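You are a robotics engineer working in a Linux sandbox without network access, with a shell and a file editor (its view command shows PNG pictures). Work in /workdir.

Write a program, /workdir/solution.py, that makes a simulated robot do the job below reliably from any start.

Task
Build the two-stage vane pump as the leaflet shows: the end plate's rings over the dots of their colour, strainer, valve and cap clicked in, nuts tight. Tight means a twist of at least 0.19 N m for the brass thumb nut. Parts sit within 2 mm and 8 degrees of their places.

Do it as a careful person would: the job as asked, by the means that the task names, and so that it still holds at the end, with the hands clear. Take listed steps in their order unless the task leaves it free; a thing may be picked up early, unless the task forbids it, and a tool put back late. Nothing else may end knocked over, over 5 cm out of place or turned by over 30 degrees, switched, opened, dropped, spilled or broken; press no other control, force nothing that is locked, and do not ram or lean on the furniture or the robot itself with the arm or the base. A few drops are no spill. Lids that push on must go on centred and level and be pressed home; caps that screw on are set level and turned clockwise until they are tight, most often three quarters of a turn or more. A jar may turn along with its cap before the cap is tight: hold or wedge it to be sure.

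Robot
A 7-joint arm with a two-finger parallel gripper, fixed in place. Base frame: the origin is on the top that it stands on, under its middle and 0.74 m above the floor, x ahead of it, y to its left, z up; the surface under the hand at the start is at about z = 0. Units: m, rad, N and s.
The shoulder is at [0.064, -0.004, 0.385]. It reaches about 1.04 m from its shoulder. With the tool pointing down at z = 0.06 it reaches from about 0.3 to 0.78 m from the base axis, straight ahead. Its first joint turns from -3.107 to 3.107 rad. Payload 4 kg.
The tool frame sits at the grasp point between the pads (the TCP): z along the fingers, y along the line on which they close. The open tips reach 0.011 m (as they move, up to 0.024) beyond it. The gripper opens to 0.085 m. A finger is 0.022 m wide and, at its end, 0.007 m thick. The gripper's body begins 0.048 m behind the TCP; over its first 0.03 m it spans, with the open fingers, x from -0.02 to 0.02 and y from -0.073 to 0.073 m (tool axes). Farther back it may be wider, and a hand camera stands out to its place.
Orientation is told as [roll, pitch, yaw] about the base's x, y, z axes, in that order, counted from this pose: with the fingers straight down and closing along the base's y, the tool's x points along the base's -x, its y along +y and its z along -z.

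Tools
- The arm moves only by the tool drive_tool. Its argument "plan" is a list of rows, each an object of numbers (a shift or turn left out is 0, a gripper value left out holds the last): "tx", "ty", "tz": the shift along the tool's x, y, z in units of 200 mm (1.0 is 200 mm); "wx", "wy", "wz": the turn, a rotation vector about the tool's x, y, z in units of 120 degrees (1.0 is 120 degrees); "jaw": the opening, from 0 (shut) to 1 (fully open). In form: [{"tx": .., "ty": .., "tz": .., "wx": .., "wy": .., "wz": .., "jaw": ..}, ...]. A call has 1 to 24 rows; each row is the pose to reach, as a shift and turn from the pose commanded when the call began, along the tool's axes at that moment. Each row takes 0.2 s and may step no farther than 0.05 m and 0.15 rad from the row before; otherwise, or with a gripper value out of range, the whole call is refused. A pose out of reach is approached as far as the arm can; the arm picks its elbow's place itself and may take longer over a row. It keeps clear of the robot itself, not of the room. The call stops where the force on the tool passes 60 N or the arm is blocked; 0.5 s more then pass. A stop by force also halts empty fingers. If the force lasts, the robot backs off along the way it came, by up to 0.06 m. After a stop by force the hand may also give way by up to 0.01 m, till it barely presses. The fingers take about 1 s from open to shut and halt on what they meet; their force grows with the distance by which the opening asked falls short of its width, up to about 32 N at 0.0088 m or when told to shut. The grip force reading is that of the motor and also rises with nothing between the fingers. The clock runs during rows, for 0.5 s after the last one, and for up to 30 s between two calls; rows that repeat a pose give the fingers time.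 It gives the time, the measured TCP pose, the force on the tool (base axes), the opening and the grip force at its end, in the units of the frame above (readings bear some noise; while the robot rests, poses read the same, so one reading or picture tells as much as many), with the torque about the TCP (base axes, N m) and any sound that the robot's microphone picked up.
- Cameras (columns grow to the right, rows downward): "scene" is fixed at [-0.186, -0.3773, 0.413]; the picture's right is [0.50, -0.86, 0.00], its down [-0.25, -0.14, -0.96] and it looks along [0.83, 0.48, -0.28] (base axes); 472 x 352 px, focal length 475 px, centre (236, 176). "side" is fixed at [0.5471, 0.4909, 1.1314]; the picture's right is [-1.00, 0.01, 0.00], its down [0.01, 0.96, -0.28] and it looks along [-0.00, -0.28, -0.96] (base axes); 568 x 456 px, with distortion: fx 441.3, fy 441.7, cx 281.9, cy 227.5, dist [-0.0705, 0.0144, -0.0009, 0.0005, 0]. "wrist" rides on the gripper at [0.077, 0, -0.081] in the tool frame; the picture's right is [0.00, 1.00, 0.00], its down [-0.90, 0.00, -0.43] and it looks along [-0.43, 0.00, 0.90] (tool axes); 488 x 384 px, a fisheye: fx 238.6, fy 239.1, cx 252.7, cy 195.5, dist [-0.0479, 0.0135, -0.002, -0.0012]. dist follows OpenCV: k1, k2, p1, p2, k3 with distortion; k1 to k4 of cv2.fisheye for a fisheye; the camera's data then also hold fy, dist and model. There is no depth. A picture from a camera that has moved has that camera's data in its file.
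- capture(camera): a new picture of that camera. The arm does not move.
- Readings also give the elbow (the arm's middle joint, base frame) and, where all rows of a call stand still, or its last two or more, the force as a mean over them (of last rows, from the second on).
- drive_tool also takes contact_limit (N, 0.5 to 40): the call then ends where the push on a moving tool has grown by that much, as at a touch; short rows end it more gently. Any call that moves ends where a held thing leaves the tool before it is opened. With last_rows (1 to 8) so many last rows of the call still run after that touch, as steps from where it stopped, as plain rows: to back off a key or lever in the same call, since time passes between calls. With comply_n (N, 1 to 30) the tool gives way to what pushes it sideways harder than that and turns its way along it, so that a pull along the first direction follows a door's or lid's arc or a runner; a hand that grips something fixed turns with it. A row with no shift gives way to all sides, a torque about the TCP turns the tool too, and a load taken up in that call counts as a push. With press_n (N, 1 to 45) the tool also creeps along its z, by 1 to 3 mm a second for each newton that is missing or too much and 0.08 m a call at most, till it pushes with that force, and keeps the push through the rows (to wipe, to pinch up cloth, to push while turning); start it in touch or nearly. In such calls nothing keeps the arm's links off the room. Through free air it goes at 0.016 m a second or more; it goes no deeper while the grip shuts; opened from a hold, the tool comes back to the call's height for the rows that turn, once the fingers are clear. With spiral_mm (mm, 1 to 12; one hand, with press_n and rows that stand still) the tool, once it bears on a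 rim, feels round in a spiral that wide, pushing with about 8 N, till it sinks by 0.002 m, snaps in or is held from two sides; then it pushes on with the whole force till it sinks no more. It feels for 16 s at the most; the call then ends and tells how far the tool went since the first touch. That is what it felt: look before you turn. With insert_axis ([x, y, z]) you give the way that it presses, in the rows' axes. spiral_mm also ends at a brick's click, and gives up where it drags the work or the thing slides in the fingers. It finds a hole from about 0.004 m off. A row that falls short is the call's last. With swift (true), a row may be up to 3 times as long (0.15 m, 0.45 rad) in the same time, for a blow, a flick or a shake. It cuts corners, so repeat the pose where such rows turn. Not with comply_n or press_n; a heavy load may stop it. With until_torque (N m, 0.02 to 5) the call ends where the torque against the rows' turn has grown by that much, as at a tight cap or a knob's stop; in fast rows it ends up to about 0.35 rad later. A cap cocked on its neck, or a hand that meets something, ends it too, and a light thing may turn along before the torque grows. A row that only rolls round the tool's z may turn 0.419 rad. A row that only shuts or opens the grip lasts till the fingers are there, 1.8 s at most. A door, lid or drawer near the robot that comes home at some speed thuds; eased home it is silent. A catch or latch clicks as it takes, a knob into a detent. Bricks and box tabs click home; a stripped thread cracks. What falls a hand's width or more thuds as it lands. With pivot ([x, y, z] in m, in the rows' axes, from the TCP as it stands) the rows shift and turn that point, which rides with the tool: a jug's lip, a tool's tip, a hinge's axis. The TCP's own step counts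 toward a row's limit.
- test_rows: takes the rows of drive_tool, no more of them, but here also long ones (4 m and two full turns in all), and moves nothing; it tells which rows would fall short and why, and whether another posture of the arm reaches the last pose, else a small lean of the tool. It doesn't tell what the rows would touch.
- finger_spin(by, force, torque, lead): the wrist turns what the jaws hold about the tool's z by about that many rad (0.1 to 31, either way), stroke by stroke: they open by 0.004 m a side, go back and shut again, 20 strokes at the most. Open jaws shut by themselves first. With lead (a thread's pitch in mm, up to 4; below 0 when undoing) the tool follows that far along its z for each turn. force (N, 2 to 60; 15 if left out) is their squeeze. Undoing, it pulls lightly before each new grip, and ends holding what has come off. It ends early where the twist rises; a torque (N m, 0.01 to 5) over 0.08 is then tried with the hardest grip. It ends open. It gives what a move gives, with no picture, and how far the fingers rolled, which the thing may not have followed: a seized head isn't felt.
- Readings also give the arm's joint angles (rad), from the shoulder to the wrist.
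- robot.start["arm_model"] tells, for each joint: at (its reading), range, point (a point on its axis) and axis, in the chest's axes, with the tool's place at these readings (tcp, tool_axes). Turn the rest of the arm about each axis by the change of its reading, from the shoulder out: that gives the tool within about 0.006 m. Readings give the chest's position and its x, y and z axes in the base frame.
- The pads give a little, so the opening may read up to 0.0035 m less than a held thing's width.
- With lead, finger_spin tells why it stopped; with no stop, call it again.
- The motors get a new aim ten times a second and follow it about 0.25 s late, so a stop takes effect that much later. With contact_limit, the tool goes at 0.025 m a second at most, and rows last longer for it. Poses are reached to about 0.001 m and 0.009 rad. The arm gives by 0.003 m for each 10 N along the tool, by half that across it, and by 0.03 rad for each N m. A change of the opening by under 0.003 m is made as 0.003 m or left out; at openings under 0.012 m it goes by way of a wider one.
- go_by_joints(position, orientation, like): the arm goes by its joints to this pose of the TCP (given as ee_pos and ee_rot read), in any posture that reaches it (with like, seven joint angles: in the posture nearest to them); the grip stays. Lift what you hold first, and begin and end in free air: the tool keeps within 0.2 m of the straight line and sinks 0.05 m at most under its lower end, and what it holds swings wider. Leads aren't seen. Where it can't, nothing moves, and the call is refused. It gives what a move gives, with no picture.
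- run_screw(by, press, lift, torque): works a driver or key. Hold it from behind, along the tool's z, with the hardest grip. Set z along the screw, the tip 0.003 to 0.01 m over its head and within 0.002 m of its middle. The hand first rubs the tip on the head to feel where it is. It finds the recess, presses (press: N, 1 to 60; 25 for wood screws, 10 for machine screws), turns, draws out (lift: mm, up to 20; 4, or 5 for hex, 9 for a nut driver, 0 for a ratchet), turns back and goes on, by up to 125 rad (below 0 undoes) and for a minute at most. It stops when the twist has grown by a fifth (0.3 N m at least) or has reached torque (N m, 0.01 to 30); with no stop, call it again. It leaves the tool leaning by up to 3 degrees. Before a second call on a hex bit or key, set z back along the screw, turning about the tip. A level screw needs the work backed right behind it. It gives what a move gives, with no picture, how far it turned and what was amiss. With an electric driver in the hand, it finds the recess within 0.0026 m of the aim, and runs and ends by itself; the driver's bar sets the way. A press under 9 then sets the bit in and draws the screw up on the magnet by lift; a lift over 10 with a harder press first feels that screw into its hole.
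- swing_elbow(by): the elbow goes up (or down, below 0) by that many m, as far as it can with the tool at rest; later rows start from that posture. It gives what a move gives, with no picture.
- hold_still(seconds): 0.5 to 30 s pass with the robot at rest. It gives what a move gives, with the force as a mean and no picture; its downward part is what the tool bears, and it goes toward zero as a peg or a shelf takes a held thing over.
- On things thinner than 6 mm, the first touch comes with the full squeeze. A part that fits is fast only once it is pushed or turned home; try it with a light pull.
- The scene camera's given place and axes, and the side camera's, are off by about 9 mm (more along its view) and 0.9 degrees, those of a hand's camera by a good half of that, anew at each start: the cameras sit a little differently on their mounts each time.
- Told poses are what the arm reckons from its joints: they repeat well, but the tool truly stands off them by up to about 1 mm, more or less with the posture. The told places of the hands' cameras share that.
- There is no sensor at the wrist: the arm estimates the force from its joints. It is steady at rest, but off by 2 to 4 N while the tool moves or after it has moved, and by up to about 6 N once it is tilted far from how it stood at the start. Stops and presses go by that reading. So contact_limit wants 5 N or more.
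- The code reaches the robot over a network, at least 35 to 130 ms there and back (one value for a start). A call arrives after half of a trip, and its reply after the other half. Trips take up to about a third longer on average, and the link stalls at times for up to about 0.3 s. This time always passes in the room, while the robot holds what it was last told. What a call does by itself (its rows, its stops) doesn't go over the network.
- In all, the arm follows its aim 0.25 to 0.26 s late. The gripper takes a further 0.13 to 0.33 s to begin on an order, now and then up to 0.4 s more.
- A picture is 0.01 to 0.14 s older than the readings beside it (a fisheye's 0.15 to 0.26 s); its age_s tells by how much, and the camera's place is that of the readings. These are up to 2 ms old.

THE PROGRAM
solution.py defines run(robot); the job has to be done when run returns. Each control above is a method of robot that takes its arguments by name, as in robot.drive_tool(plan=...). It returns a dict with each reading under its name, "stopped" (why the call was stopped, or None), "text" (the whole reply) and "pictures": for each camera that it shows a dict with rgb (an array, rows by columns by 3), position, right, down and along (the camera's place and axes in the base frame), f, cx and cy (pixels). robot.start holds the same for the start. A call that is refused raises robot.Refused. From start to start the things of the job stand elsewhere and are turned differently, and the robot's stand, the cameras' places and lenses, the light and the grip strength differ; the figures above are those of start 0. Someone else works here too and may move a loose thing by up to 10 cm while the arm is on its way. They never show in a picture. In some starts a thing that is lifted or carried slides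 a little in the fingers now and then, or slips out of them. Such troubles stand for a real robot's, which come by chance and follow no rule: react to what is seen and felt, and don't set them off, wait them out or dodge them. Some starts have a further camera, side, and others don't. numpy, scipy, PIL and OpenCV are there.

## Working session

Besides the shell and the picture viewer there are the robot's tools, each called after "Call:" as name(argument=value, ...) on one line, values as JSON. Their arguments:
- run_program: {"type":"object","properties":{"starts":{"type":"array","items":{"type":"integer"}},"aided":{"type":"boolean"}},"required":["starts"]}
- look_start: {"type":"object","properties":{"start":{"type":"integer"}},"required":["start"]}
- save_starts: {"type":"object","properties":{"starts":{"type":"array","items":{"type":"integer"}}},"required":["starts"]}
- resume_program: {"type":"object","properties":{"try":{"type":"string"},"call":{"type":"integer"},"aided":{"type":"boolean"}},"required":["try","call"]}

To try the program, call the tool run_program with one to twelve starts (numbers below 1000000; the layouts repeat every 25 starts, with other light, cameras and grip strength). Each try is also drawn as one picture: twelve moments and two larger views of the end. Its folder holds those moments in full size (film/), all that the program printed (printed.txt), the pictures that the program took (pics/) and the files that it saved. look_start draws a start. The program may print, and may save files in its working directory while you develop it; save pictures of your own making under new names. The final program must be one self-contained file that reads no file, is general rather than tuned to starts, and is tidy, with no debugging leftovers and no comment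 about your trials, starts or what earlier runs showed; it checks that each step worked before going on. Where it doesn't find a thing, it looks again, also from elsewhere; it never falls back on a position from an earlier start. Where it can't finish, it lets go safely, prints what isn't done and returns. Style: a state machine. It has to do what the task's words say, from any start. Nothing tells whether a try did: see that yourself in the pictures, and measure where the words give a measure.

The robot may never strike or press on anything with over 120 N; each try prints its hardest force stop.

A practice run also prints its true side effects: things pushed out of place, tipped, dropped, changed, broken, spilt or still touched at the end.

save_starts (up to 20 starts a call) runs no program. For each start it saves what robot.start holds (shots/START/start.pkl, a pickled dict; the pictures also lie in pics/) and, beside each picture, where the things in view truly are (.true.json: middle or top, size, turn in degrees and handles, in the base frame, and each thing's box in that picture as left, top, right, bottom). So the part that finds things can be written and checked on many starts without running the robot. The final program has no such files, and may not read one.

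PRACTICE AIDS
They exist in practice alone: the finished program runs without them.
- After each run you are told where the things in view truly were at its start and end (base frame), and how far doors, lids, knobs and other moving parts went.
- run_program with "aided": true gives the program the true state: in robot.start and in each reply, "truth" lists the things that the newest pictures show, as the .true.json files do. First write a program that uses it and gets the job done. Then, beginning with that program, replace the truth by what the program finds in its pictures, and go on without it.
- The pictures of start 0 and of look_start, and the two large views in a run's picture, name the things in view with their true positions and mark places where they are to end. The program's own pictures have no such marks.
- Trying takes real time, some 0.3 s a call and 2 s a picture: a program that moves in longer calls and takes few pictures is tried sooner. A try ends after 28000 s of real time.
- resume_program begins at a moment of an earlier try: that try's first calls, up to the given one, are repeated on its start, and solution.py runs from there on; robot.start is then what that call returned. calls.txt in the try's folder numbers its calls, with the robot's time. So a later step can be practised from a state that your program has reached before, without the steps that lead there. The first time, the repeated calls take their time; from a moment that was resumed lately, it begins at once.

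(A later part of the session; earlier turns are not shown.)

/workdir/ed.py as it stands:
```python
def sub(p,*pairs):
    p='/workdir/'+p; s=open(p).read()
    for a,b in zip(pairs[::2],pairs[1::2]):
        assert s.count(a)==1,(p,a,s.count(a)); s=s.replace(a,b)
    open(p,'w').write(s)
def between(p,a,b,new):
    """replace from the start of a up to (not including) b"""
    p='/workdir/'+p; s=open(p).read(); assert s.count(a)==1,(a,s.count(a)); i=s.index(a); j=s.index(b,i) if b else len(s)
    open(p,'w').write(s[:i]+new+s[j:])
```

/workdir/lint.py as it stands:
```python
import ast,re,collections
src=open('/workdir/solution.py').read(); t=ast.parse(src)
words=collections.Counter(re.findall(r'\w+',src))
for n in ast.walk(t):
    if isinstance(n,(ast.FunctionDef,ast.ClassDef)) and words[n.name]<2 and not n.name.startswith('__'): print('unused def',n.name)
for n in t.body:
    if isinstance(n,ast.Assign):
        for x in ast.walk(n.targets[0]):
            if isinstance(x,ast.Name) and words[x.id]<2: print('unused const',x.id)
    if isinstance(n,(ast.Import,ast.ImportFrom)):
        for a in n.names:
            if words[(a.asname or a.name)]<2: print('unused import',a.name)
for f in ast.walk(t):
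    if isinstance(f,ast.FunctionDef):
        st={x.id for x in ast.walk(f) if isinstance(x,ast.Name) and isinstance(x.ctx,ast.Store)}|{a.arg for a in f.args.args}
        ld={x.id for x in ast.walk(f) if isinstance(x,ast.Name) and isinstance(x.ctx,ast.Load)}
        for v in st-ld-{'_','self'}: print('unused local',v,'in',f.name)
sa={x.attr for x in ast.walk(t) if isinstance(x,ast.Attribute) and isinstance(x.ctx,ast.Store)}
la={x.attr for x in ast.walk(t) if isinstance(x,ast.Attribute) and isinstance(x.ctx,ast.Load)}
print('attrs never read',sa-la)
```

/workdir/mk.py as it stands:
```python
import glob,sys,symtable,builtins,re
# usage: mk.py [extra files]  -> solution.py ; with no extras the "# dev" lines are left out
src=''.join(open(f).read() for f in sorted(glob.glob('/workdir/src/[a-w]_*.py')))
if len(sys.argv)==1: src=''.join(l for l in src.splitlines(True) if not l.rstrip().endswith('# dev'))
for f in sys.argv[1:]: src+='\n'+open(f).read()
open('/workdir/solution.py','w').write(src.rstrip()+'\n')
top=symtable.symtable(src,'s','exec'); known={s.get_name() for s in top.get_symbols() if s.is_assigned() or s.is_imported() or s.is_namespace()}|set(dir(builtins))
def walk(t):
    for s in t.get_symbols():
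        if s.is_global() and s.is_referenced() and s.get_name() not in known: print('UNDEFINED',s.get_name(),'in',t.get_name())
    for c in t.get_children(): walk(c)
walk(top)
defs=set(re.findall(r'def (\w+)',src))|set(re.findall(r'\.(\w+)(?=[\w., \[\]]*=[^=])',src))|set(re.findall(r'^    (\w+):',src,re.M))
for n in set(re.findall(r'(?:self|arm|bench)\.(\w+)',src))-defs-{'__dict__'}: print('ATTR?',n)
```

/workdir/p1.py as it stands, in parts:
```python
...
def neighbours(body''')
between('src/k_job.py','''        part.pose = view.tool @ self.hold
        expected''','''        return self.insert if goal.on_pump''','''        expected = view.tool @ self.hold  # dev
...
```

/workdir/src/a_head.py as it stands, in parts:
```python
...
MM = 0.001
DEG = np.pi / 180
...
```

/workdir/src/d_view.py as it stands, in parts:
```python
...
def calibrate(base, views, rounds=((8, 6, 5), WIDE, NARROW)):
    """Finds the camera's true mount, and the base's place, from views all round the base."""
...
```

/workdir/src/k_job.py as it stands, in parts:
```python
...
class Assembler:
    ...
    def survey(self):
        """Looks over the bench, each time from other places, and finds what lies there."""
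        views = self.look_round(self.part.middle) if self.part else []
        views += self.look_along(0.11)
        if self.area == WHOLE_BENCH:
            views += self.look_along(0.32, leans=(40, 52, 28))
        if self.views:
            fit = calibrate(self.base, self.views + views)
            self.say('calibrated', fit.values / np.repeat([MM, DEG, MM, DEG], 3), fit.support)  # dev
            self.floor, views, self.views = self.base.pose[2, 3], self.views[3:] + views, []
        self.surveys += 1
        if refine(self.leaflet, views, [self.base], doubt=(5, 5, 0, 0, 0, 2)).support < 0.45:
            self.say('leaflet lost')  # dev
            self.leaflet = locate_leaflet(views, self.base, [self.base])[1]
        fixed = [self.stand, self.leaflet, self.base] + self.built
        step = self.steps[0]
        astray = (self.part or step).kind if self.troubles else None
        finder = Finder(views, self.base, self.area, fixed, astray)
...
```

```bash
cd /workdir; export OMP_NUM_THREADS=1 OPENBLAS_NUM_THREADS=1; python3 - <<'E'
from ed import sub
sub('src/k_job.py',"""            fit = calibrate(self.base, self.views + views)
            self.say('calibrated', fit.values / np.repeat([MM, DEG, MM, DEG], 3), fit.support)  # dev
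""","""            calibrate(self.base, self.views + views)
""")
E
python3 mk.py; python3 lint.py; cat src/d_view.py
```

```text
ATTR? astype
attrs never read set()

# ---------------------------------------------------------------------------------------------
# Pictures and edge fitting
# ---------------------------------------------------------------------------------------------

LENS_REACH = 1.02          # rad off the axis up to which the fisheye gives a usable picture
HUES = {"teal": (13, 0.2), "blue": (-5, 0.45), "red": (-157, 0.6), "brown": (-171, 0.25),
        "brass": (166, 0.45)}   # each paint's hue (degrees) and its least strength
PAINTS = ["any", "grey", *HUES]
FULL_SCALE = {np.uint8: 255, np.int8: 127, np.int16: 8191}


def packed(values, kind):
    """Values of about the size of one as integers of some kind, to save memory."""
    return np.round(values * FULL_SCALE[kind]).astype(kind)


def unpacked(image):
    return image.astype(np.float32) / FULL_SCALE[image.dtype.type]


def sample(image, pixels):
    """Bilinear samples of a packed image at an array of pixels (at least two-dimensional)."""
    grid = np.ascontiguousarray(pixels, np.float32)
    return unpacked(cv2.remap(image, grid, None, cv2.INTER_LINEAR, borderMode=cv2.BORDER_REPLICATE))


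class Camera:
    """The wrist camera: its lens, where it is said to sit and where it is found to sit."""

    def __init__(self, picture, tool):
        self.focal = np.array([picture["f"], picture["fy"]])
        self.centre = np.array([picture["cx"], picture["cy"]])
        self.bend = np.concatenate([np.asarray(picture["dist"])[::-1], [1.0]])
        self.size = np.array(picture["rgb"].shape[1::-1])
        self.told_mount = inverse(tool) @ self.told_pose(picture)
        self.mount = self.told_mount

    @staticmethod
    def told_pose(picture):
        pose = shift(*picture["position"])
        axes = np.column_stack([picture["right"], picture["down"], picture["along"]])
        pose[:3, :3] = Rotation.from_matrix(axes).as_matrix()
        return pose

    def project(self, points):
        """The pixels of points given in the camera's frame."""
        radius = np.maximum(np.hypot(points[..., 0], points[..., 1]), 1e-9)
        angle = np.minimum(np.arctan2(radius, points[..., 2]), 1.6)
        scale = angle * np.polyval(self.bend, angle ** 2) / radius
        return self.centre + self.focal * points[..., :2] * scale[..., None]

    def rays(self, pixels):
        offset = (pixels - self.centre) / self.focal
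        bent = np.maximum(np.linalg.norm(offset, axis=-1, keepdims=True), 1e-9)
        angle = bent
        for _ in range(6):
            angle = bent / np.polyval(self.bend, angle ** 2)
        return np.concatenate([offset * np.sin(angle) / bent, np.cos(angle)], axis=-1)

    def shows(self, pixels):
        in_frame = np.all((pixels > 4) & (pixels < self.size - 5), axis=-1)
        offset = np.linalg.norm((pixels - self.centre) / self.focal, axis=-1)
        return in_frame & (offset < LENS_REACH)

    def hand_mask(self, gap, widen):
        """The pixels that the hand covers, widened by so many pixels."""
        mask = np.zeros(self.size[::-1], np.uint8)
        for body in hand_bodies(gap):
            for block in body.shape.solids[:5 if body.shape is HAND_BODY else None]:
                outline, _ = block.outline(8 * MM)
                outline = np.vstack([outline] + [[centre] for centre, _ in block.corners()])
                heights = np.linspace(max(block.low, -0.11), block.high, 4)
                points = np.vstack([raised(outline, z) for z in heights])
                points = carry(inverse(self.mount) @ body.pose, points)
                points = points[points[:, 2] > 10 * MM]
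                if len(points) > 2 and block.at[0] < 50 * MM:
                    hull = cv2.convexHull(np.round(self.project(points) * 16).astype(np.int32))
                    cv2.fillConvexPoly(mask, hull, 1, shift=4)
        return cv2.dilate(mask, np.ones((2 * widen + 1,) * 2, np.uint8)) > 0


class View:
    """One wrist picture with the tool's pose and the opening at that moment."""

    def __init__(self, camera, picture, gap):
        self.camera, self.gap = camera, gap
        self.tool = camera.told_pose(picture) @ inverse(camera.told_mount)
        image = cv2.GaussianBlur(picture["rgb"].astype(np.float32) / 255, (0, 0), 0.5)
        grain = image - cv2.GaussianBlur(image, (0, 0), 1.0)
        self.image = packed(image, np.int16)
        self.noise = max(float(np.median(np.abs(grain[60:220, 120:370]))), 0.0012)

    @property
    def pose(self):
        return self.tool @ self.camera.mount

    @property
    def eye(self):
        return place_of(self.pose)

    @cached_property
    def hand(self):
        return [Body("hand", self.tool, PALM)] + [Body("hand", self.tool @ piece.pose, piece.shape)
                                                  for piece in hand_bodies(self.gap)[1:]]

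    @cached_property
    def usable(self):
        pixels = plan_grid((-0.5, -0.5), self.camera.size - 0.5, 1.0)
        return packed(self.camera.shows(pixels) & ~self.camera.hand_mask(self.gap, 3), np.uint8)

    @cached_property
    def tones(self):
        """Brightness, greenness and blueness (log ratios), each less that of the bench nearby."""
        red, green, blue = np.moveaxis(np.log(unpacked(self.image) + 0.04), 2, 0)
        tones = np.dstack([(red + green + blue) / 3, green - (red + blue) / 2, blue - red])
        smooth, usable = cv2.GaussianBlur(tones, (0, 0), 1.5), self.usable > 0
        greenest = usable & (smooth[..., 1] > np.percentile(smooth[usable, 1], 75))
        usual = np.median(smooth[greenest], axis=0)
        bench = usable & np.all(np.abs(smooth - usual)[..., 1:] < (0.055, 0.08), axis=2)
        bench = cv2.erode(bench.astype(np.float32), np.ones((3, 3)))[..., None]
        sums = np.dstack([tones * bench, bench])
        sums = cv2.GaussianBlur(sums, (0, 0), 6) + 0.05 * cv2.GaussianBlur(sums, (0, 0), 20)
        return packed(tones - (sums[..., :3] + 1e-4 * usual) / (sums[..., 3:] + 1e-4), np.int16)

    @cached_property
    def paints(self):
        """For each pixel, how much it looks like anything but the bench, and like each paint."""
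        light, green, blue = np.moveaxis(cv2.GaussianBlur(unpacked(self.tones), (0, 0), 0.6), 2, 0)
        strange = np.sqrt((green / 0.06) ** 2 + (blue / 0.15) ** 2
                          + (np.maximum(np.abs(light) - 0.15, 0) / 0.35) ** 2)
        strange = np.clip(1.5 * strange - 0.5, 0, 1)
        hue, strength = np.arctan2(green + 0.05, blue) / DEG, np.hypot(green + 0.05, blue)
        paints = {"any": strange, "grey": strange * np.clip(2 - np.abs(blue) / 0.12, 0, 1)}
        for name, (middle, least) in HUES.items():
            paints[name] = (np.clip(1.8 - np.abs(wrap(hue - middle, 360)) / 8, 0, 1)
                            * np.clip(2 * strength / least - 1, 0, 1))
        return np.dstack([packed(paints[name], np.uint8) for name in PAINTS])

    def project(self, points):
        return self.camera.project(carry(inverse(self.pose), points))

    def at_height(self, pixels, height):
        """Where the rays through pixels meet a level plane."""
        rays = self.camera.rays(np.asarray(pixels, float)) @ self.pose[:3, :3].T
        return self.eye + rays * (height - self.eye[2]) / np.minimum(rays[..., 2:], -1e-3)

    def sees(self, points, others=()):
        """Which points are in the picture and hidden neither by the hand nor by other bodies."""
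        pixels = self.project(points)
        seen = self.camera.shows(pixels)
        if not seen.any():
            return seen
        free = sample(self.usable, pixels[None])[0] == 1
        for bodies, margin, doubted in ((self.hand, 0.8 * MM, ~free), (others, 0.3 * MM, True)):
            for body in bodies:
                asked = seen & doubted
                if asked.any():
                    seen[asked] = ~body.hides(points[asked], self.eye, margin)
        return seen

    def edge_points(self, body, others=()):
        """The points and tangents (in the body's frame) of the edges that this view shows."""
        eye = carry(inverse(body.pose), self.eye)
        points, tangents = body.shape.edges(eye)
        seen = ~body.shape.hides(points, eye)
        seen[seen] = self.sees(carry(body.pose, points[seen]), others)
        return points[seen], tangents[seen]

    def edge_steps(self, pixels, normals, reach):
        """For each pixel, how far along its normal the likeliest edge lies, and its strength."""
        offsets = np.arange(-reach - 1.5, reach + 1.6, 0.5)
        across = pixels[:, None] + offsets[:, None] * normals[:, None]
        along = (normals[:, ::-1] * [-1, 1])[:, None]
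        profile = sum(sample(self.image, across + k * along) for k in (-1, 0, 1)) / 3
        slope = np.linalg.norm(profile[:, 2:] - profile[:, :-2], axis=2)
        before, here, after = slope[:, :-2], slope[:, 1:-1], slope[:, 2:]
        offsets = offsets[2:-2]
        merit = np.sqrt(here) * (here >= before) * (here > after) / (1 + (offsets / reach) ** 2)
        best = (np.arange(len(pixels)), merit.argmax(axis=1))
        bend = np.minimum(before[best] - 2 * here[best] + after[best], -1e-6)
        step = offsets[best[1]] + np.clip(0.25 * (before[best] - after[best]) / bend, -0.25, 0.25)
        strength = np.clip(here[best] / (8 * self.noise) - 0.4, 0, 1) * (merit[best] > 0)
        return step, strength


PALM = Shape(*HAND_BODY.solids[:3], step=50)


@dataclass
class Fit:
    """The outcome of an edge fit; support is the share of the shown edges that were found."""
    values: np.ndarray
    support: float
    count: int
    spread: np.ndarray


def pixels_and_normals(camera, pose, points, tangents):
    pixels = camera.project(carry(pose, points))
    along = camera.project(carry(pose, points + 0.2 * MM * tangents)) - pixels
    length = np.maximum(np.linalg.norm(along, axis=1, keepdims=True), 1e-9)
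    return pixels, along[:, ::-1] * [-1, 1] / length


def fit_edges(sightings, doubt, reaches, values):
    """Finds the values that lay model edges on picture edges.

    A sighting is (view, points, tangents, placing); placing(values) is the pose of the points in
    the camera's frame.  The values are expected to lie within their doubt of zero.
    Each round looks for edges as many pixels to each side as its reach.
    """
    sightings = [s for s in sightings if len(s[1]) > 3]
    doubt = np.asarray(doubt, float)
    if not sightings:
        return Fit(values, 0.0, 0, doubt)
    for reach in reaches:
        slopes, steps, strengths = [], [], []
        for view, points, tangents, placing in sightings:
            pixels, normals = pixels_and_normals(view.camera, placing(values), points, tangents)
            step, strength = view.edge_steps(pixels, normals, reach)
            moved = np.stack([carry(placing(values + 1e-3 * change), points)
                              for change in np.diag(doubt)])
            slopes.append(np.sum((view.camera.project(moved) - pixels) * normals, axis=2).T * 1e3)
            steps.append(step)
            strengths.append(strength)
        slope, step, strength = np.vstack(slopes), np.hstack(steps), np.hstack(strengths)
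        change = np.zeros(len(doubt))
        for width in np.array([0.8, 0.5, 0.35, 0.3]) * reach:
            weight = strength / (1 + ((step - slope @ change) / width) ** 2) ** 2
            normal = slope.T @ (slope * weight[:, None]) + np.eye(len(doubt))
            change = np.linalg.solve(normal, slope.T @ (weight * step) - values / doubt)
        values = values + change * doubt
    found = strength * np.exp(-0.5 * ((step - slope @ change) / 0.6) ** 2)
    return Fit(values, found.mean(), len(found), np.sqrt(np.diag(np.linalg.inv(normal))) * doubt)


WIDE, NARROW = (6, 5, 4, 3, 2), (2.5, 2, 1.5, 1.5)


def refine(body, views, others=(), doubt=(5, 5, 0, 0, 0, 8), rounds=(WIDE, NARROW), axes=None):
    """Moves a body onto its edges in the views and returns the fit.

    The doubt is that of its shift (mm) and its turn about its middle (degrees), along the base's
    axes or those of the given pose; a zero holds that freedom.
    """
    doubt = np.array(doubt) * np.repeat([MM, DEG], 3)
    free = np.eye(6)[:, doubt > 0]
    frame = np.eye(4) if axes is None else axes.copy()
    frame[:3, 3] = body.middle
    first = body.pose
    gone = np.zeros(free.shape[1])

    def moved(values):
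        return frame @ nudge(free @ values) @ inverse(frame) @ first

    for reaches in rounds:
        sightings = [(view, *view.edge_points(body, others),
                      lambda values, back=inverse(view.pose): back @ moved(values))
                     for view in views]
        fit = fit_edges(sightings, doubt[doubt > 0], reaches, gone)
        gone = fit.values
        body.pose = moved(gone)
    return fit


def calibrate(base, views, rounds=((8, 6, 5), WIDE, NARROW)):
    """Finds the camera's true mount, and the base's place, from views all round the base."""
    camera = views[0].camera
    doubt = np.array([6, 6, 6, 1, 1, 1, 10, 10, 1, 0.1, 0.1, 3]) * np.repeat([MM, DEG, MM, DEG], 3)
    first = level_pose(*place_of(base.pose)[:2], 0, yaw_of(base.pose))
    camera.mount, base.pose, values = camera.told_mount, first, np.zeros(12)

    def placing(view):
        return lambda x: (inverse(view.tool @ camera.told_mount @ nudge(x[:6]))
                          @ first @ nudge(x[6:]))

    for reaches in rounds:
        sightings = [(view, *view.edge_points(base), placing(view)) for view in views]
        fit = fit_edges(sightings, doubt, reaches, values)
        values = fit.values
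        camera.mount, base.pose = camera.told_mount @ nudge(values[:6]), first @ nudge(values[6:])
    return fit
```

```bash
cd /workdir; cat src/e_find.py
```

```text
# ---------------------------------------------------------------------------------------------
# Finding things
# ---------------------------------------------------------------------------------------------

WORK_AREA = (0.62, 0.36)    # things are looked for so far along and across the base
WHOLE_BENCH = (0.62, 0.48)  # and so far when one of them is lost
TALLEST_CLUTTER = 0.125


def edge_field(image, floor):
    """Edge directions as (cos, sin) of twice their angle, scaled to one where they are strong."""
    image = image.reshape(*image.shape[:2], -1)
    along, across = (cv2.Sobel(image, -1, *order, scale=1 / 8).reshape(image.shape)
                     for order in ((1, 0), (0, 1)))
    edges = np.dstack([np.sum(along ** 2 - across ** 2, 2), np.sum(2 * along * across, 2)])
    return edges / (np.linalg.norm(edges, axis=2, keepdims=True) + floor ** 2)


class Mosaic:
    """Several views laid over each other on level planes, in a frame that stands on the bench."""

    def __init__(self, views, frame, half, cell, screens=()):
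        self.views, self.frame, self.cell, self.screens = views, frame, cell, screens
        self.low = -np.array(half)
        self.grid = plan_grid(self.low, half, cell).astype(np.float32)
        self.layers = {}

    def cell_of(self, points):
        return (points[..., :2] - self.low) / self.cell - 0.5

    def window(self, place, reach):
        centre = carry(inverse(self.frame), place)
        low, high = np.maximum(self.cell_of(centre + [[-reach], [reach]]), 0).astype(int)
        return slice(low[1], high[1]), slice(low[0], high[0])

    def screened(self, eye, height):
        """The cells of a plane that the screens hide from an eye."""
        mask = np.zeros(self.grid.shape[:2], np.uint8)
        for body in self.screens:
            for block in body.shape.solids:
                points = carry(inverse(self.frame) @ body.pose, block.hull)
                levels = points[:, 2]
                points = points[(levels > height + 2 * MM) & (levels < eye[2] - 20 * MM)]
                if len(points):
                    points = eye + (points - eye) * (height - eye[2]) / (points[:, 2:] - eye[2])
                    hull = cv2.convexHull(self.cell_of(points).astype(np.int32))
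                    cv2.fillConvexPoly(mask, hull, 1)
        return cv2.dilate(mask, np.ones((3, 3))) > 0

    def sightings(self, height):
        """For each view: its window in the grid, the pixels of those cells and their weights."""
        for view in self.views:
            eye = carry(inverse(self.frame), view.eye)
            window = self.window(view.eye, 1.3 * eye[2])
            cells = self.grid[window]
            if min(cells.shape[:2]) < 3:
                continue
            points = np.dstack([cells, np.full_like(cells[..., 0], height)])
            to_camera = (inverse(view.pose) @ self.frame).astype("f4")
            pixels = view.camera.project(carry(to_camera, points))
            weight = (eye[2] / np.linalg.norm(points - eye.astype("f4"), axis=2)) ** 5
            weight *= sample(view.usable, pixels) > 0.99
            yield view, window, pixels, weight * ~self.screened(eye, height)[window]

    def layer(self, height):
        """The edge field and the paints on the plane at about a height; zero where none sees it."""
        level = round(height / (2 * self.cell))
        if level not in self.layers:
            sums = np.zeros((*self.grid.shape[:2], 3 + len(PAINTS)), np.float32)
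            for view, window, pixels, weight in self.sightings(2 * self.cell * level):
                edges = edge_field(sample(view.tones, pixels), 0.03)
                values = np.dstack([edges, sample(view.paints, pixels), np.ones_like(weight)])
                sums[window] += weight[..., None] * values
            sums /= sums[..., -1:] + 0.02
            self.layers[level] = [packed(sums[..., k], np.int8) for k in range(2 + len(PAINTS))]
        return self.layers[level]

    def matches(self, kind, pose, count):
        """The likeliest bodies of a kind that lie as at a pose, but shifted and turned.

        Each comes with a score for the outline and paint of a level cut near its top.
        """
        body = Body(kind, pose)
        height = cut_height(body)
        layer = self.layer(height)
        *edges, strange, paint = (unpacked(layer[k]) for k in (0, 1, 2, 2 + paint_index(kind)))
        planes = (*edges, (2 * paint + strange) / 3 if kind in PAINT_OF else paint)
        best, turns = np.zeros((2, *paint.shape), np.float32)
        for angle in search_angles(body, 2 * self.cell):
            kernels = cut_kernels(Body(kind, turn(z=angle) @ pose), height - 0.5 * MM, self.cell)
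            score = sum(cv2.filter2D(plane, -1, kernel, borderType=cv2.BORDER_CONSTANT)
                        for plane, kernel in zip(planes, kernels))
            turns[score > best] = angle
            best = np.maximum(best, score)
        peaks = np.argwhere((best == ndimage.maximum_filter(best, 7)) & (best > 0.15))
        peaks = sorted(map(tuple, peaks), key=lambda cell: -best[cell])[:count]
        spots = [self.frame @ level_pose(*self.grid[cell], 0, turns[cell]) for cell in peaks]
        return [(best[cell], Body(kind, spot @ pose)) for cell, spot in zip(peaks, spots)]

    def strange_cells(self):
        """The cells of the bench's top that look like something else from most sides."""
        strange, seen = np.zeros((2, *self.grid.shape[:2]), np.float32)
        for view, window, pixels, weight in self.sightings(4 * MM):
            strange[window] += (weight > 0) * (sample(view.paints, pixels)[..., 0] > 0.5)
            seen[window] += weight > 0
        return (seen > 1) & (strange > 0.7 * seen)


def is_unexplained(points, known):
    """Which points stand over no known body's footprint."""
    footprints = cKDTree(np.vstack([body.skin[:, :2] for body in known]))
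    return footprints.query(points[..., :2])[0] > 10 * MM


def find_clutter(views, base, area, known):
    """Points round the things that have no model: the wider one is, the taller it may be."""
    mosaic = Mosaic(views, base.pose, area, 3 * MM, known)
    cells = carry(base.pose, np.pad(mosaic.grid, ((0, 0), (0, 0), (0, 1))))
    solid = ndimage.binary_opening(mosaic.strange_cells() & is_unexplained(cells, known))
    groups, count = ndimage.label(ndimage.binary_dilation(solid, iterations=8))
    solid = ndimage.binary_erosion(ndimage.binary_dilation(solid, iterations=4), iterations=3)
    points = [np.zeros((0, 3))]
    for patch in (solid & (groups == group + 1) for group in range(count)):
        height = min(TALLEST_CLUTTER, 2.5 * mosaic.cell * np.sqrt(patch.sum()))
        rim = cells[::2, ::2][(patch & ~ndimage.binary_erosion(patch, iterations=2))[::2, ::2]]
        points += [rim + rise * UP for rise in np.arange(4 * MM, height, 10 * MM)]
        points.append(cells[::4, ::4][patch[::4, ::4]] + height * UP)
    return np.vstack(points)


def paint_index(kind):
    return PAINTS.index(PAINT_OF.get(kind, "grey"))


def cut_height(body):
    """The height at which a body's outline looks most alike from all sides."""
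    if body.kind in ROUND and attitude(body) == LYING:
        return body.middle[2]
    points = body.skin
    reach = np.linalg.norm((points - body.middle)[:, :2], axis=1)
    return 38 * MM if body.kind == "base" else points[reach > 0.98 * reach.max(), 2].max()


def search_angles(body, step):
    """The turns at which a body's outline differs by about a step."""
    if body.kind in ROUND and attitude(body) != LYING and not repeat_angle(body.kind):
        return [0.0]
    period = 2 * np.pi if body.kind in ONE_WAY_UP and attitude(body) == LYING else np.pi
    return period * spread(period * body.shape.span, step, least=8)


def cut_kernels(body, height, cell):
    """Weights for the edge field and the paint round a body whose middle is over the origin."""
    reach = (np.ceil(body.shape.span / cell) + 4.5) * cell
    cells = plan_grid((-reach, -reach), (reach, reach), cell)
    outside = body.distance(np.dstack([cells, np.full_like(cells[..., 0], height)]))
    inside = (outside < 0).astype(np.float32)
    ring = cv2.dilate(inside, np.ones((7, 7))) - cv2.dilate(inside, np.ones((3, 3)))
    slope = edge_field(cv2.GaussianBlur(inside, (0, 0), 0.7), 0.25)
    slope /= 2 * np.linalg.norm(slope, axis=2).sum()
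    return slope[..., 0], slope[..., 1], (inside / inside.sum() - ring / ring.sum()) / 2


def rest_poses(kind, height):
    """The poses in which a thing can rest at a height, with its middle over the origin."""
    poses = [np.eye(4)]
    if kind in ONE_WAY_UP & ROUND:
        poses.append(turn(x=np.pi))
    if kind in ROUND or kind in VANES:
        poses.append(turn(y=np.pi / 2))
    if kind in VANES or "stator" in kind:
        poses.append(turn(x=np.pi / 2))
    return [resting(kind, pose, height * UP) for pose in poses]


def best_views(body, views, others, count):
    """The views that show most of a body, and largest."""
    points = body.skin[body.skin[:, 2] > body.middle[2] - 1 * MM]
    points = points[::1 + len(points) // 30]
    views = sorted(views, key=lambda view: np.linalg.norm(view.eye - body.middle))[:2 * count]
    merits = [view.sees(points, others).mean() / np.linalg.norm(view.eye - body.middle) ** 2
              for view in views]
    return [views[k] for k in np.argsort(merits)[::-1][:count] if merits[k] > 0.2 * max(merits)]


def shown_pixels(body, points, views, others):
    """For each view that shows some of the points on a body, their pixels."""
    for view in views:
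        hidden = body.shape.hides(points, carry(inverse(body.pose), view.eye))
        shown = carry(body.pose, points[~hidden])
        shown = shown[view.sees(shown, others)]
        if len(shown):
            yield view, view.project(shown)[None]


def paint_share(body, points, paint, views, others=()):
    """How much of what the views show of some points on a body has a paint."""
    shares = [sample(view.paints, pixels)[0, :, PAINTS.index(paint)]
              for view, pixels in shown_pixels(body, points, views, others)]
    return np.concatenate([np.zeros(1), *shares]).mean()


def fills_slot(vane, views, others):
    """Whether the top of a seated vane shows, browner than the rotor on both sides of it."""
    warmths = []
    for across in (0, -6 * MM, 6 * MM):
        points = raised(VANE_TOP + (0, across), vane.shape.height + 1 * MM)
        tones = [tone for view, pixels in shown_pixels(vane, points, views, others)
                 for tone in sample(view.tones, pixels)[0]]
        if len(tones) < len(points) / 2:
            return False
        light, _, blue = np.mean(tones, axis=0)
        warmths.append(0.1 * light - blue)
    return warmths[0] > max(warmths[1:]) + 0.2


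def red_side(body, points, views, others=()):
    """The side (1 or -1, along x) on which marks at mirrored points are red; 0 if it is unclear."""
    near, far = (paint_share(body, points * [side, 1, 1], "red", views, others) for side in (1, -1))
    return int(np.sign(near - far)) if abs(near - far) > 0.1 else 0


def is_other_way_up(nut, view, others):
    """Whether a close view belies which end of a nut is up: its plain head or its stepped neck."""
    is_inverted, way = attitude(nut) == INVERTED, view.eye - nut.middle
    if attitude(nut) == LYING or way[2] < 0.6 * np.linalg.norm(way):
        return False
    upright = Body(nut.kind, flipped(nut.kind, nut.pose) if is_inverted else nut.pose)
    refine(upright, [view], others, doubt=(4, 4, 0, 0, 0, 0))
    spokes = carry(upright.pose, NUT_SPOKES)
    spokes = spokes[view.sees(spokes[:, 0], others) & view.sees(spokes[:, -1], others)]
    if len(spokes) < len(NUT_SPOKES) / 2:
        return False
    light = np.log(sample(view.image, view.project(spokes)).mean(axis=2) + 0.04)
    has_neck = np.abs(np.diff(light)).max(axis=1).mean() > 0.06
    return has_neck != is_inverted


def likeness(body, views, others):
    """How well a body's silhouette covers the patch of its paint in the views, from 0 to 1."""
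    hits = total = 1e-3
    for view in views:
        distance = np.linalg.norm(view.eye - body.middle)
        reach = 1.15 * view.camera.focal * (body.shape.span + 8 * MM) / distance
        pixels = view.project(body.middle) + plan_grid(-reach, reach, reach[0] / 18).reshape(-1, 2)
        behind = view.at_height(pixels, -1 * MM)
        ways = (behind - view.eye) / np.linalg.norm(behind - view.eye, axis=1, keepdims=True)
        inside, rim, near = (body.hides(behind, view.eye, margin * MM) for margin in (-0.5, 1.5, 7))
        near[near] = view.sees(view.eye + distance * ways[near])
        total += 0.5 * np.sum(near & inside)
        near[near] = view.sees(view.eye + distance * ways[near], others)
        backed = near.copy()
        backed[near] = ~view.sees(behind[near], others)
        paints = sample(view.paints, pixels[None])[0]
        strange, own = paints[:, 0], paints[:, paint_index(body.kind)]
        if body.kind in PAINT_OF:
            hit, spill = np.where(backed, own, (own + strange) / 2), np.where(backed, own, strange)
        else:
            hit, spill = np.where(backed, 0.6 * own, own), np.where(backed, 0, strange)
        hits += hit[near & inside].sum()
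        total += 0.5 * np.sum(near & inside) + spill[near & ~rim].sum()
    return hits / (total + 10)


def locate_in_hand(kind, hold, view):
    """A held part's pose in the tool frame, which is about the hold unless the part has slid.

    Only a large part shows enough of itself to tell that it has slid far along the fingers.
    """
    doubt = (1, 0.5, 1.5, 0.3, 2, 2 if "rotor" in kind else 0.3)
    part = Body(kind, view.tool @ hold)
    fit = refine(part, [view], doubt=doubt, axes=view.tool)
    if fit.count > 150 and fit.support < 0.5:
        slid = Body(kind, view.tool @ shift(z=7 * MM) @ hold)
        if refine(slid, [view], doubt=doubt, axes=view.tool).support > fit.support + 0.15:
            part = slid
    return inverse(view.tool) @ part.pose


def neighbours(body, bodies, reach):
    reach += body.shape.span
    return [other for other in bodies if other is not body
            and np.linalg.norm(other.middle - body.middle) < other.shape.span + reach]


def overlap(first, second):
    """How deep two bodies reach into each other."""
    return -min(first.distance(second.skin).min(), second.distance(first.skin).min())


def locate_base(views, screens):
    """The body that is most like the pump's base in some views, and its fit."""
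    centre = np.mean([view.eye for view in views], axis=0)
    mosaic = Mosaic(views, shift(*centre[:2]), (0.6, 0.6), 3 * MM, screens)
    found = [(0.0, None)]
    for _, match in mosaic.matches("base", np.eye(4), 3):
        for angle in (0, np.pi):
            base = Body("base", match.pose @ turn(z=angle))
            fit = refine(base, views, screens, (8, 8, 4, 1, 1, 5), (WIDE, WIDE, NARROW))
            face = base.shape.skin[np.abs(base.shape.skin[:, 2] - 30 * MM) < 9 * MM]
            found.append((fit.support * paint_share(base, face, "teal", views, screens), base))
    return max(found, key=lambda f: f[0])


def locate_leaflet(views, base, screens):
    """The leaning leaflet that stands beside the base, and the support of its fit."""
    along = np.linspace(-0.2, 0.2, 9)
    paper = [(x, 0, z) for x in along for z in (0.012, 0.04, 0.1)]
    sides = [(x, 0, z) for x in (-0.22, 0.22) for z in (0.02, 0.04, 0.06)]
    lean = turn(x=-LEAFLET_LEAN)
    points = np.vstack([carry(lean, np.array(paper + sides)), [(x, -0.008, 0) for x in along]])
    counts = len(paper), len(sides), len(along)
    weights = np.repeat(np.divide((1, -0.5, -0.5), counts), counts)
    spots = raised(plan_grid((-0.2, 0.08), (0.2, 0.4), 8 * MM).reshape(-1, 2), 0.0)
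    found = []
    for side, angle in itertools.product((0, np.pi), np.arange(-15, 16, 2.5) * DEG):
        frame = base.pose @ turn(z=side + angle)
        values = np.zeros((2, len(spots), len(points)))
        for view in views:
            pixels = view.project(carry(frame, spots[:, None] + points))
            shown = view.camera.shows(pixels) * sample(view.usable, pixels)
            values += shown * sample(view.paints, pixels)[..., 0], shown
        score = (values[0] + 0.05) / (values[1] + 0.1) @ weights
        found.append((score.max(), frame @ shift(*spots[score.argmax()]) @ lean))
    leaflet = Body("leaflet", max(found, key=lambda f: f[0])[1])
    fit = refine(leaflet, views, screens, doubt=(10, 10, 0, 0, 0, 3), rounds=(WIDE, WIDE, NARROW))
    return fit.support, leaflet


SLABS = ("tall stator", "short stator", "middle plate", "end plate")
FIXTURES = ("valve holder", "vane holder", "plate rest")
SMALL_PARTS = (*sorted(ROUND), *sorted(VANES))
SHELVES = {"base": 7.2 * MM, "vane holder": 8 * MM, "valve holder": 8 * MM, "plate rest": 12 * MM}


def sort_of(kind):
    return kind and kind.split()[-1]


def is_double(first, second):
    """Whether two bodies are the same thing, found twice."""
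    return sort_of(first.kind) == sort_of(second.kind) and any(
        np.mean(one.distance(other.skin) < 1 * MM) > 0.45
        for one, other in ((first, second), (second, first)))


class Finder:
    """Finds the loose things in a set of views, the large ones first.

    A part that has gone astray is also looked for on top of the other things.
    """

    def __init__(self, views, base, area, fixed, astray=None):
        self.views, self.fixed, self.astray = views, fixed, astray
        self.floor = base.pose[2, 3]
        self.coarse, self.fine = (Mosaic(views, base.pose, area, cell, fixed)
                                  for cell in (3 * MM, 1.5 * MM))
        self.found, self.hints, self.close_ups = [], (), {}

    def find(self, kinds, hints=()):
        """The best bodies for a list of kinds that don't overlap.

        A hint that still fits well saves the search, and one that fits a little stands in if the
        search finds nothing; but not so for the sort of part that has gone astray.
        """
        missing, self.hints = list(kinds), hints
        for tier in (SLABS, FIXTURES, SMALL_PARTS):
            judged = self.judged(Body(hint.kind, hint.pose) for hint in hints if hint.kind in tier)
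            trusted = [pair for pair in judged if sort_of(pair[1].kind) != sort_of(self.astray)]
            self.accept(trusted, missing, 0.45)
            judged += self.judged(body for kind in tier if kind in missing
                                  for body in self.guesses(kind))
            self.accept(judged, missing, 0.24)
            covered = [pair for pair in judged if pair[1].kind == "plate rest"]
            self.accept(trusted + covered, missing, 0.12)
        return self.found

    def judged(self, bodies):
        return [(self.judge(body), body) for body in bodies]

    def credit(self, body):
        """How likely a body is in itself: things stay near where they were, and slabs lie flat."""
        near = any(hint.kind == body.kind and np.linalg.norm(hint.middle - body.middle) < 0.15
                   for hint in self.hints)
        on_edge = body.kind in SLABS and attitude(body) == LYING
        return (1.0 if near else 0.7) * (0.7 if on_edge else 1.0)

    def accept(self, judged, missing, least):
        for merit, body in sorted(judged, key=lambda pair: -pair[0] * self.credit(pair[1])):
            wanted = body.kind in missing and merit > least and body not in self.found
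            if wanted and not self.collides(body):
                if merit < 0.45 and body.kind in SMALL_PARTS:
                    rivals = [(merit, body), *self.variants(body)]
                    merit, body = max(rivals, key=lambda pair: pair[0])
                body.merit = merit  # dev
                missing.remove(body.kind)
                self.found.append(body)

    def places(self, kind):
        """Where a kind of thing may rest: a mosaic, a height and how many guesses that is worth."""
        if kind not in SMALL_PARTS:
            yield self.coarse, 0.0, 10
            if kind.endswith("plate") or kind == self.astray:
                yield self.coarse, SHELVES["plate rest"], 10
            return
        yield self.fine, 0.0, 10
        for body in self.fixed + self.found:
            heights = {SHELVES[body.kind]} if body.kind in SHELVES else set()
            if kind == self.astray and body.kind in ("base", *SLABS, *FIXTURES):
                heights.add(38 * MM if body.kind == "base" else body.skin[:, 2].max() - self.floor)
            if heights and body not in self.close_ups:
                frame = shift(*body.middle[:2], self.floor)
                half = (body.shape.radius + 20 * MM,) * 2
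                self.close_ups[body] = Mosaic(self.views, frame, half, 1.5 * MM, self.fixed)
            yield from ((self.close_ups[body], height, 4) for height in heights)

    def guesses(self, kind):
        """Rough poses for a kind of thing."""
        guesses = []
        for mosaic, height, count in self.places(kind):
            matches = [match for pose in rest_poses(kind, height)
                       for match in mosaic.matches(kind, pose, 25)]
            bodies = (body for _, body in sorted(matches, key=lambda match: -match[0])
                      if not self.collides(body, 4 * MM) and self.is_borne(body, 5 * MM))
            guesses += itertools.islice(bodies, count)
        if kind == "plate rest":
            guesses += [Body(kind, plate.pose @ shift(0, side * 45 * MM, self.floor - plate.bottom))
                        for plate in self.found if plate.bottom > 6 * MM for side in (-1, 1)]
        return guesses

    def variants(self, body):
        """A body in its other ways to rest at the same spot, each with its merit."""
        for pose in rest_poses(body.kind, body.bottom):
            for angle in search_angles(Body(body.kind, pose), 8 * MM):
                other = Body(body.kind, level_pose(*body.middle[:2], 0, angle) @ pose)
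                merit = self.judge(other)
                if not self.collides(other):
                    yield merit, other

    def around(self, body, reach=0.0):
        return neighbours(body, self.fixed + self.found, reach)

    def collides(self, body, depth=3 * MM):
        return any(overlap(body, other) > depth or is_double(body, other)
                   for other in self.around(body))

    def touches(self, body, within):
        return any(overlap(body, other) > -within for other in self.around(body))

    def is_borne(self, body, within):
        return body.bottom < self.floor + 2 * MM or body.kind in SLABS or self.touches(body, within)

    def judge(self, body):
        """Fits a body to the views and tells how well its edges and its paint agree with them."""
        others = self.around(body, 80 * MM)
        views = best_views(body, self.views, others, 4)
        loose = body.bottom > self.floor + 2 * MM
        rounds = ((4, 3, 2.5), NARROW)
        fit = refine(body, views, others, (3, 3, 2 * loose, 0, 0, 8), rounds)
        if body.kind == "end plate":
            side = red_side(body, RING_POINTS, views, others)
            body.pose = (body.pose @ turn(z=np.pi * (side < 0)) if side
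                         else flipped(body.kind, body.pose))
            fit = refine(body, views, others, (1, 1, loose, 0, 0, 2), (NARROW,))
        if body.kind == self.astray or (body.kind in SMALL_PARTS and self.touches(body, 1 * MM)):
            tilted = Body(body.kind, body.pose)
            better = refine(tilted, views, others, (2, 2, 2, 8, 8, 8), (WIDE, *rounds))
            if is_askew(tilted) and better.support > fit.support + 0.06:
                body.pose, fit = tilted.pose, better
        return fit.support * likeness(body, views, others) * self.is_borne(body, 2.5 * MM)
```

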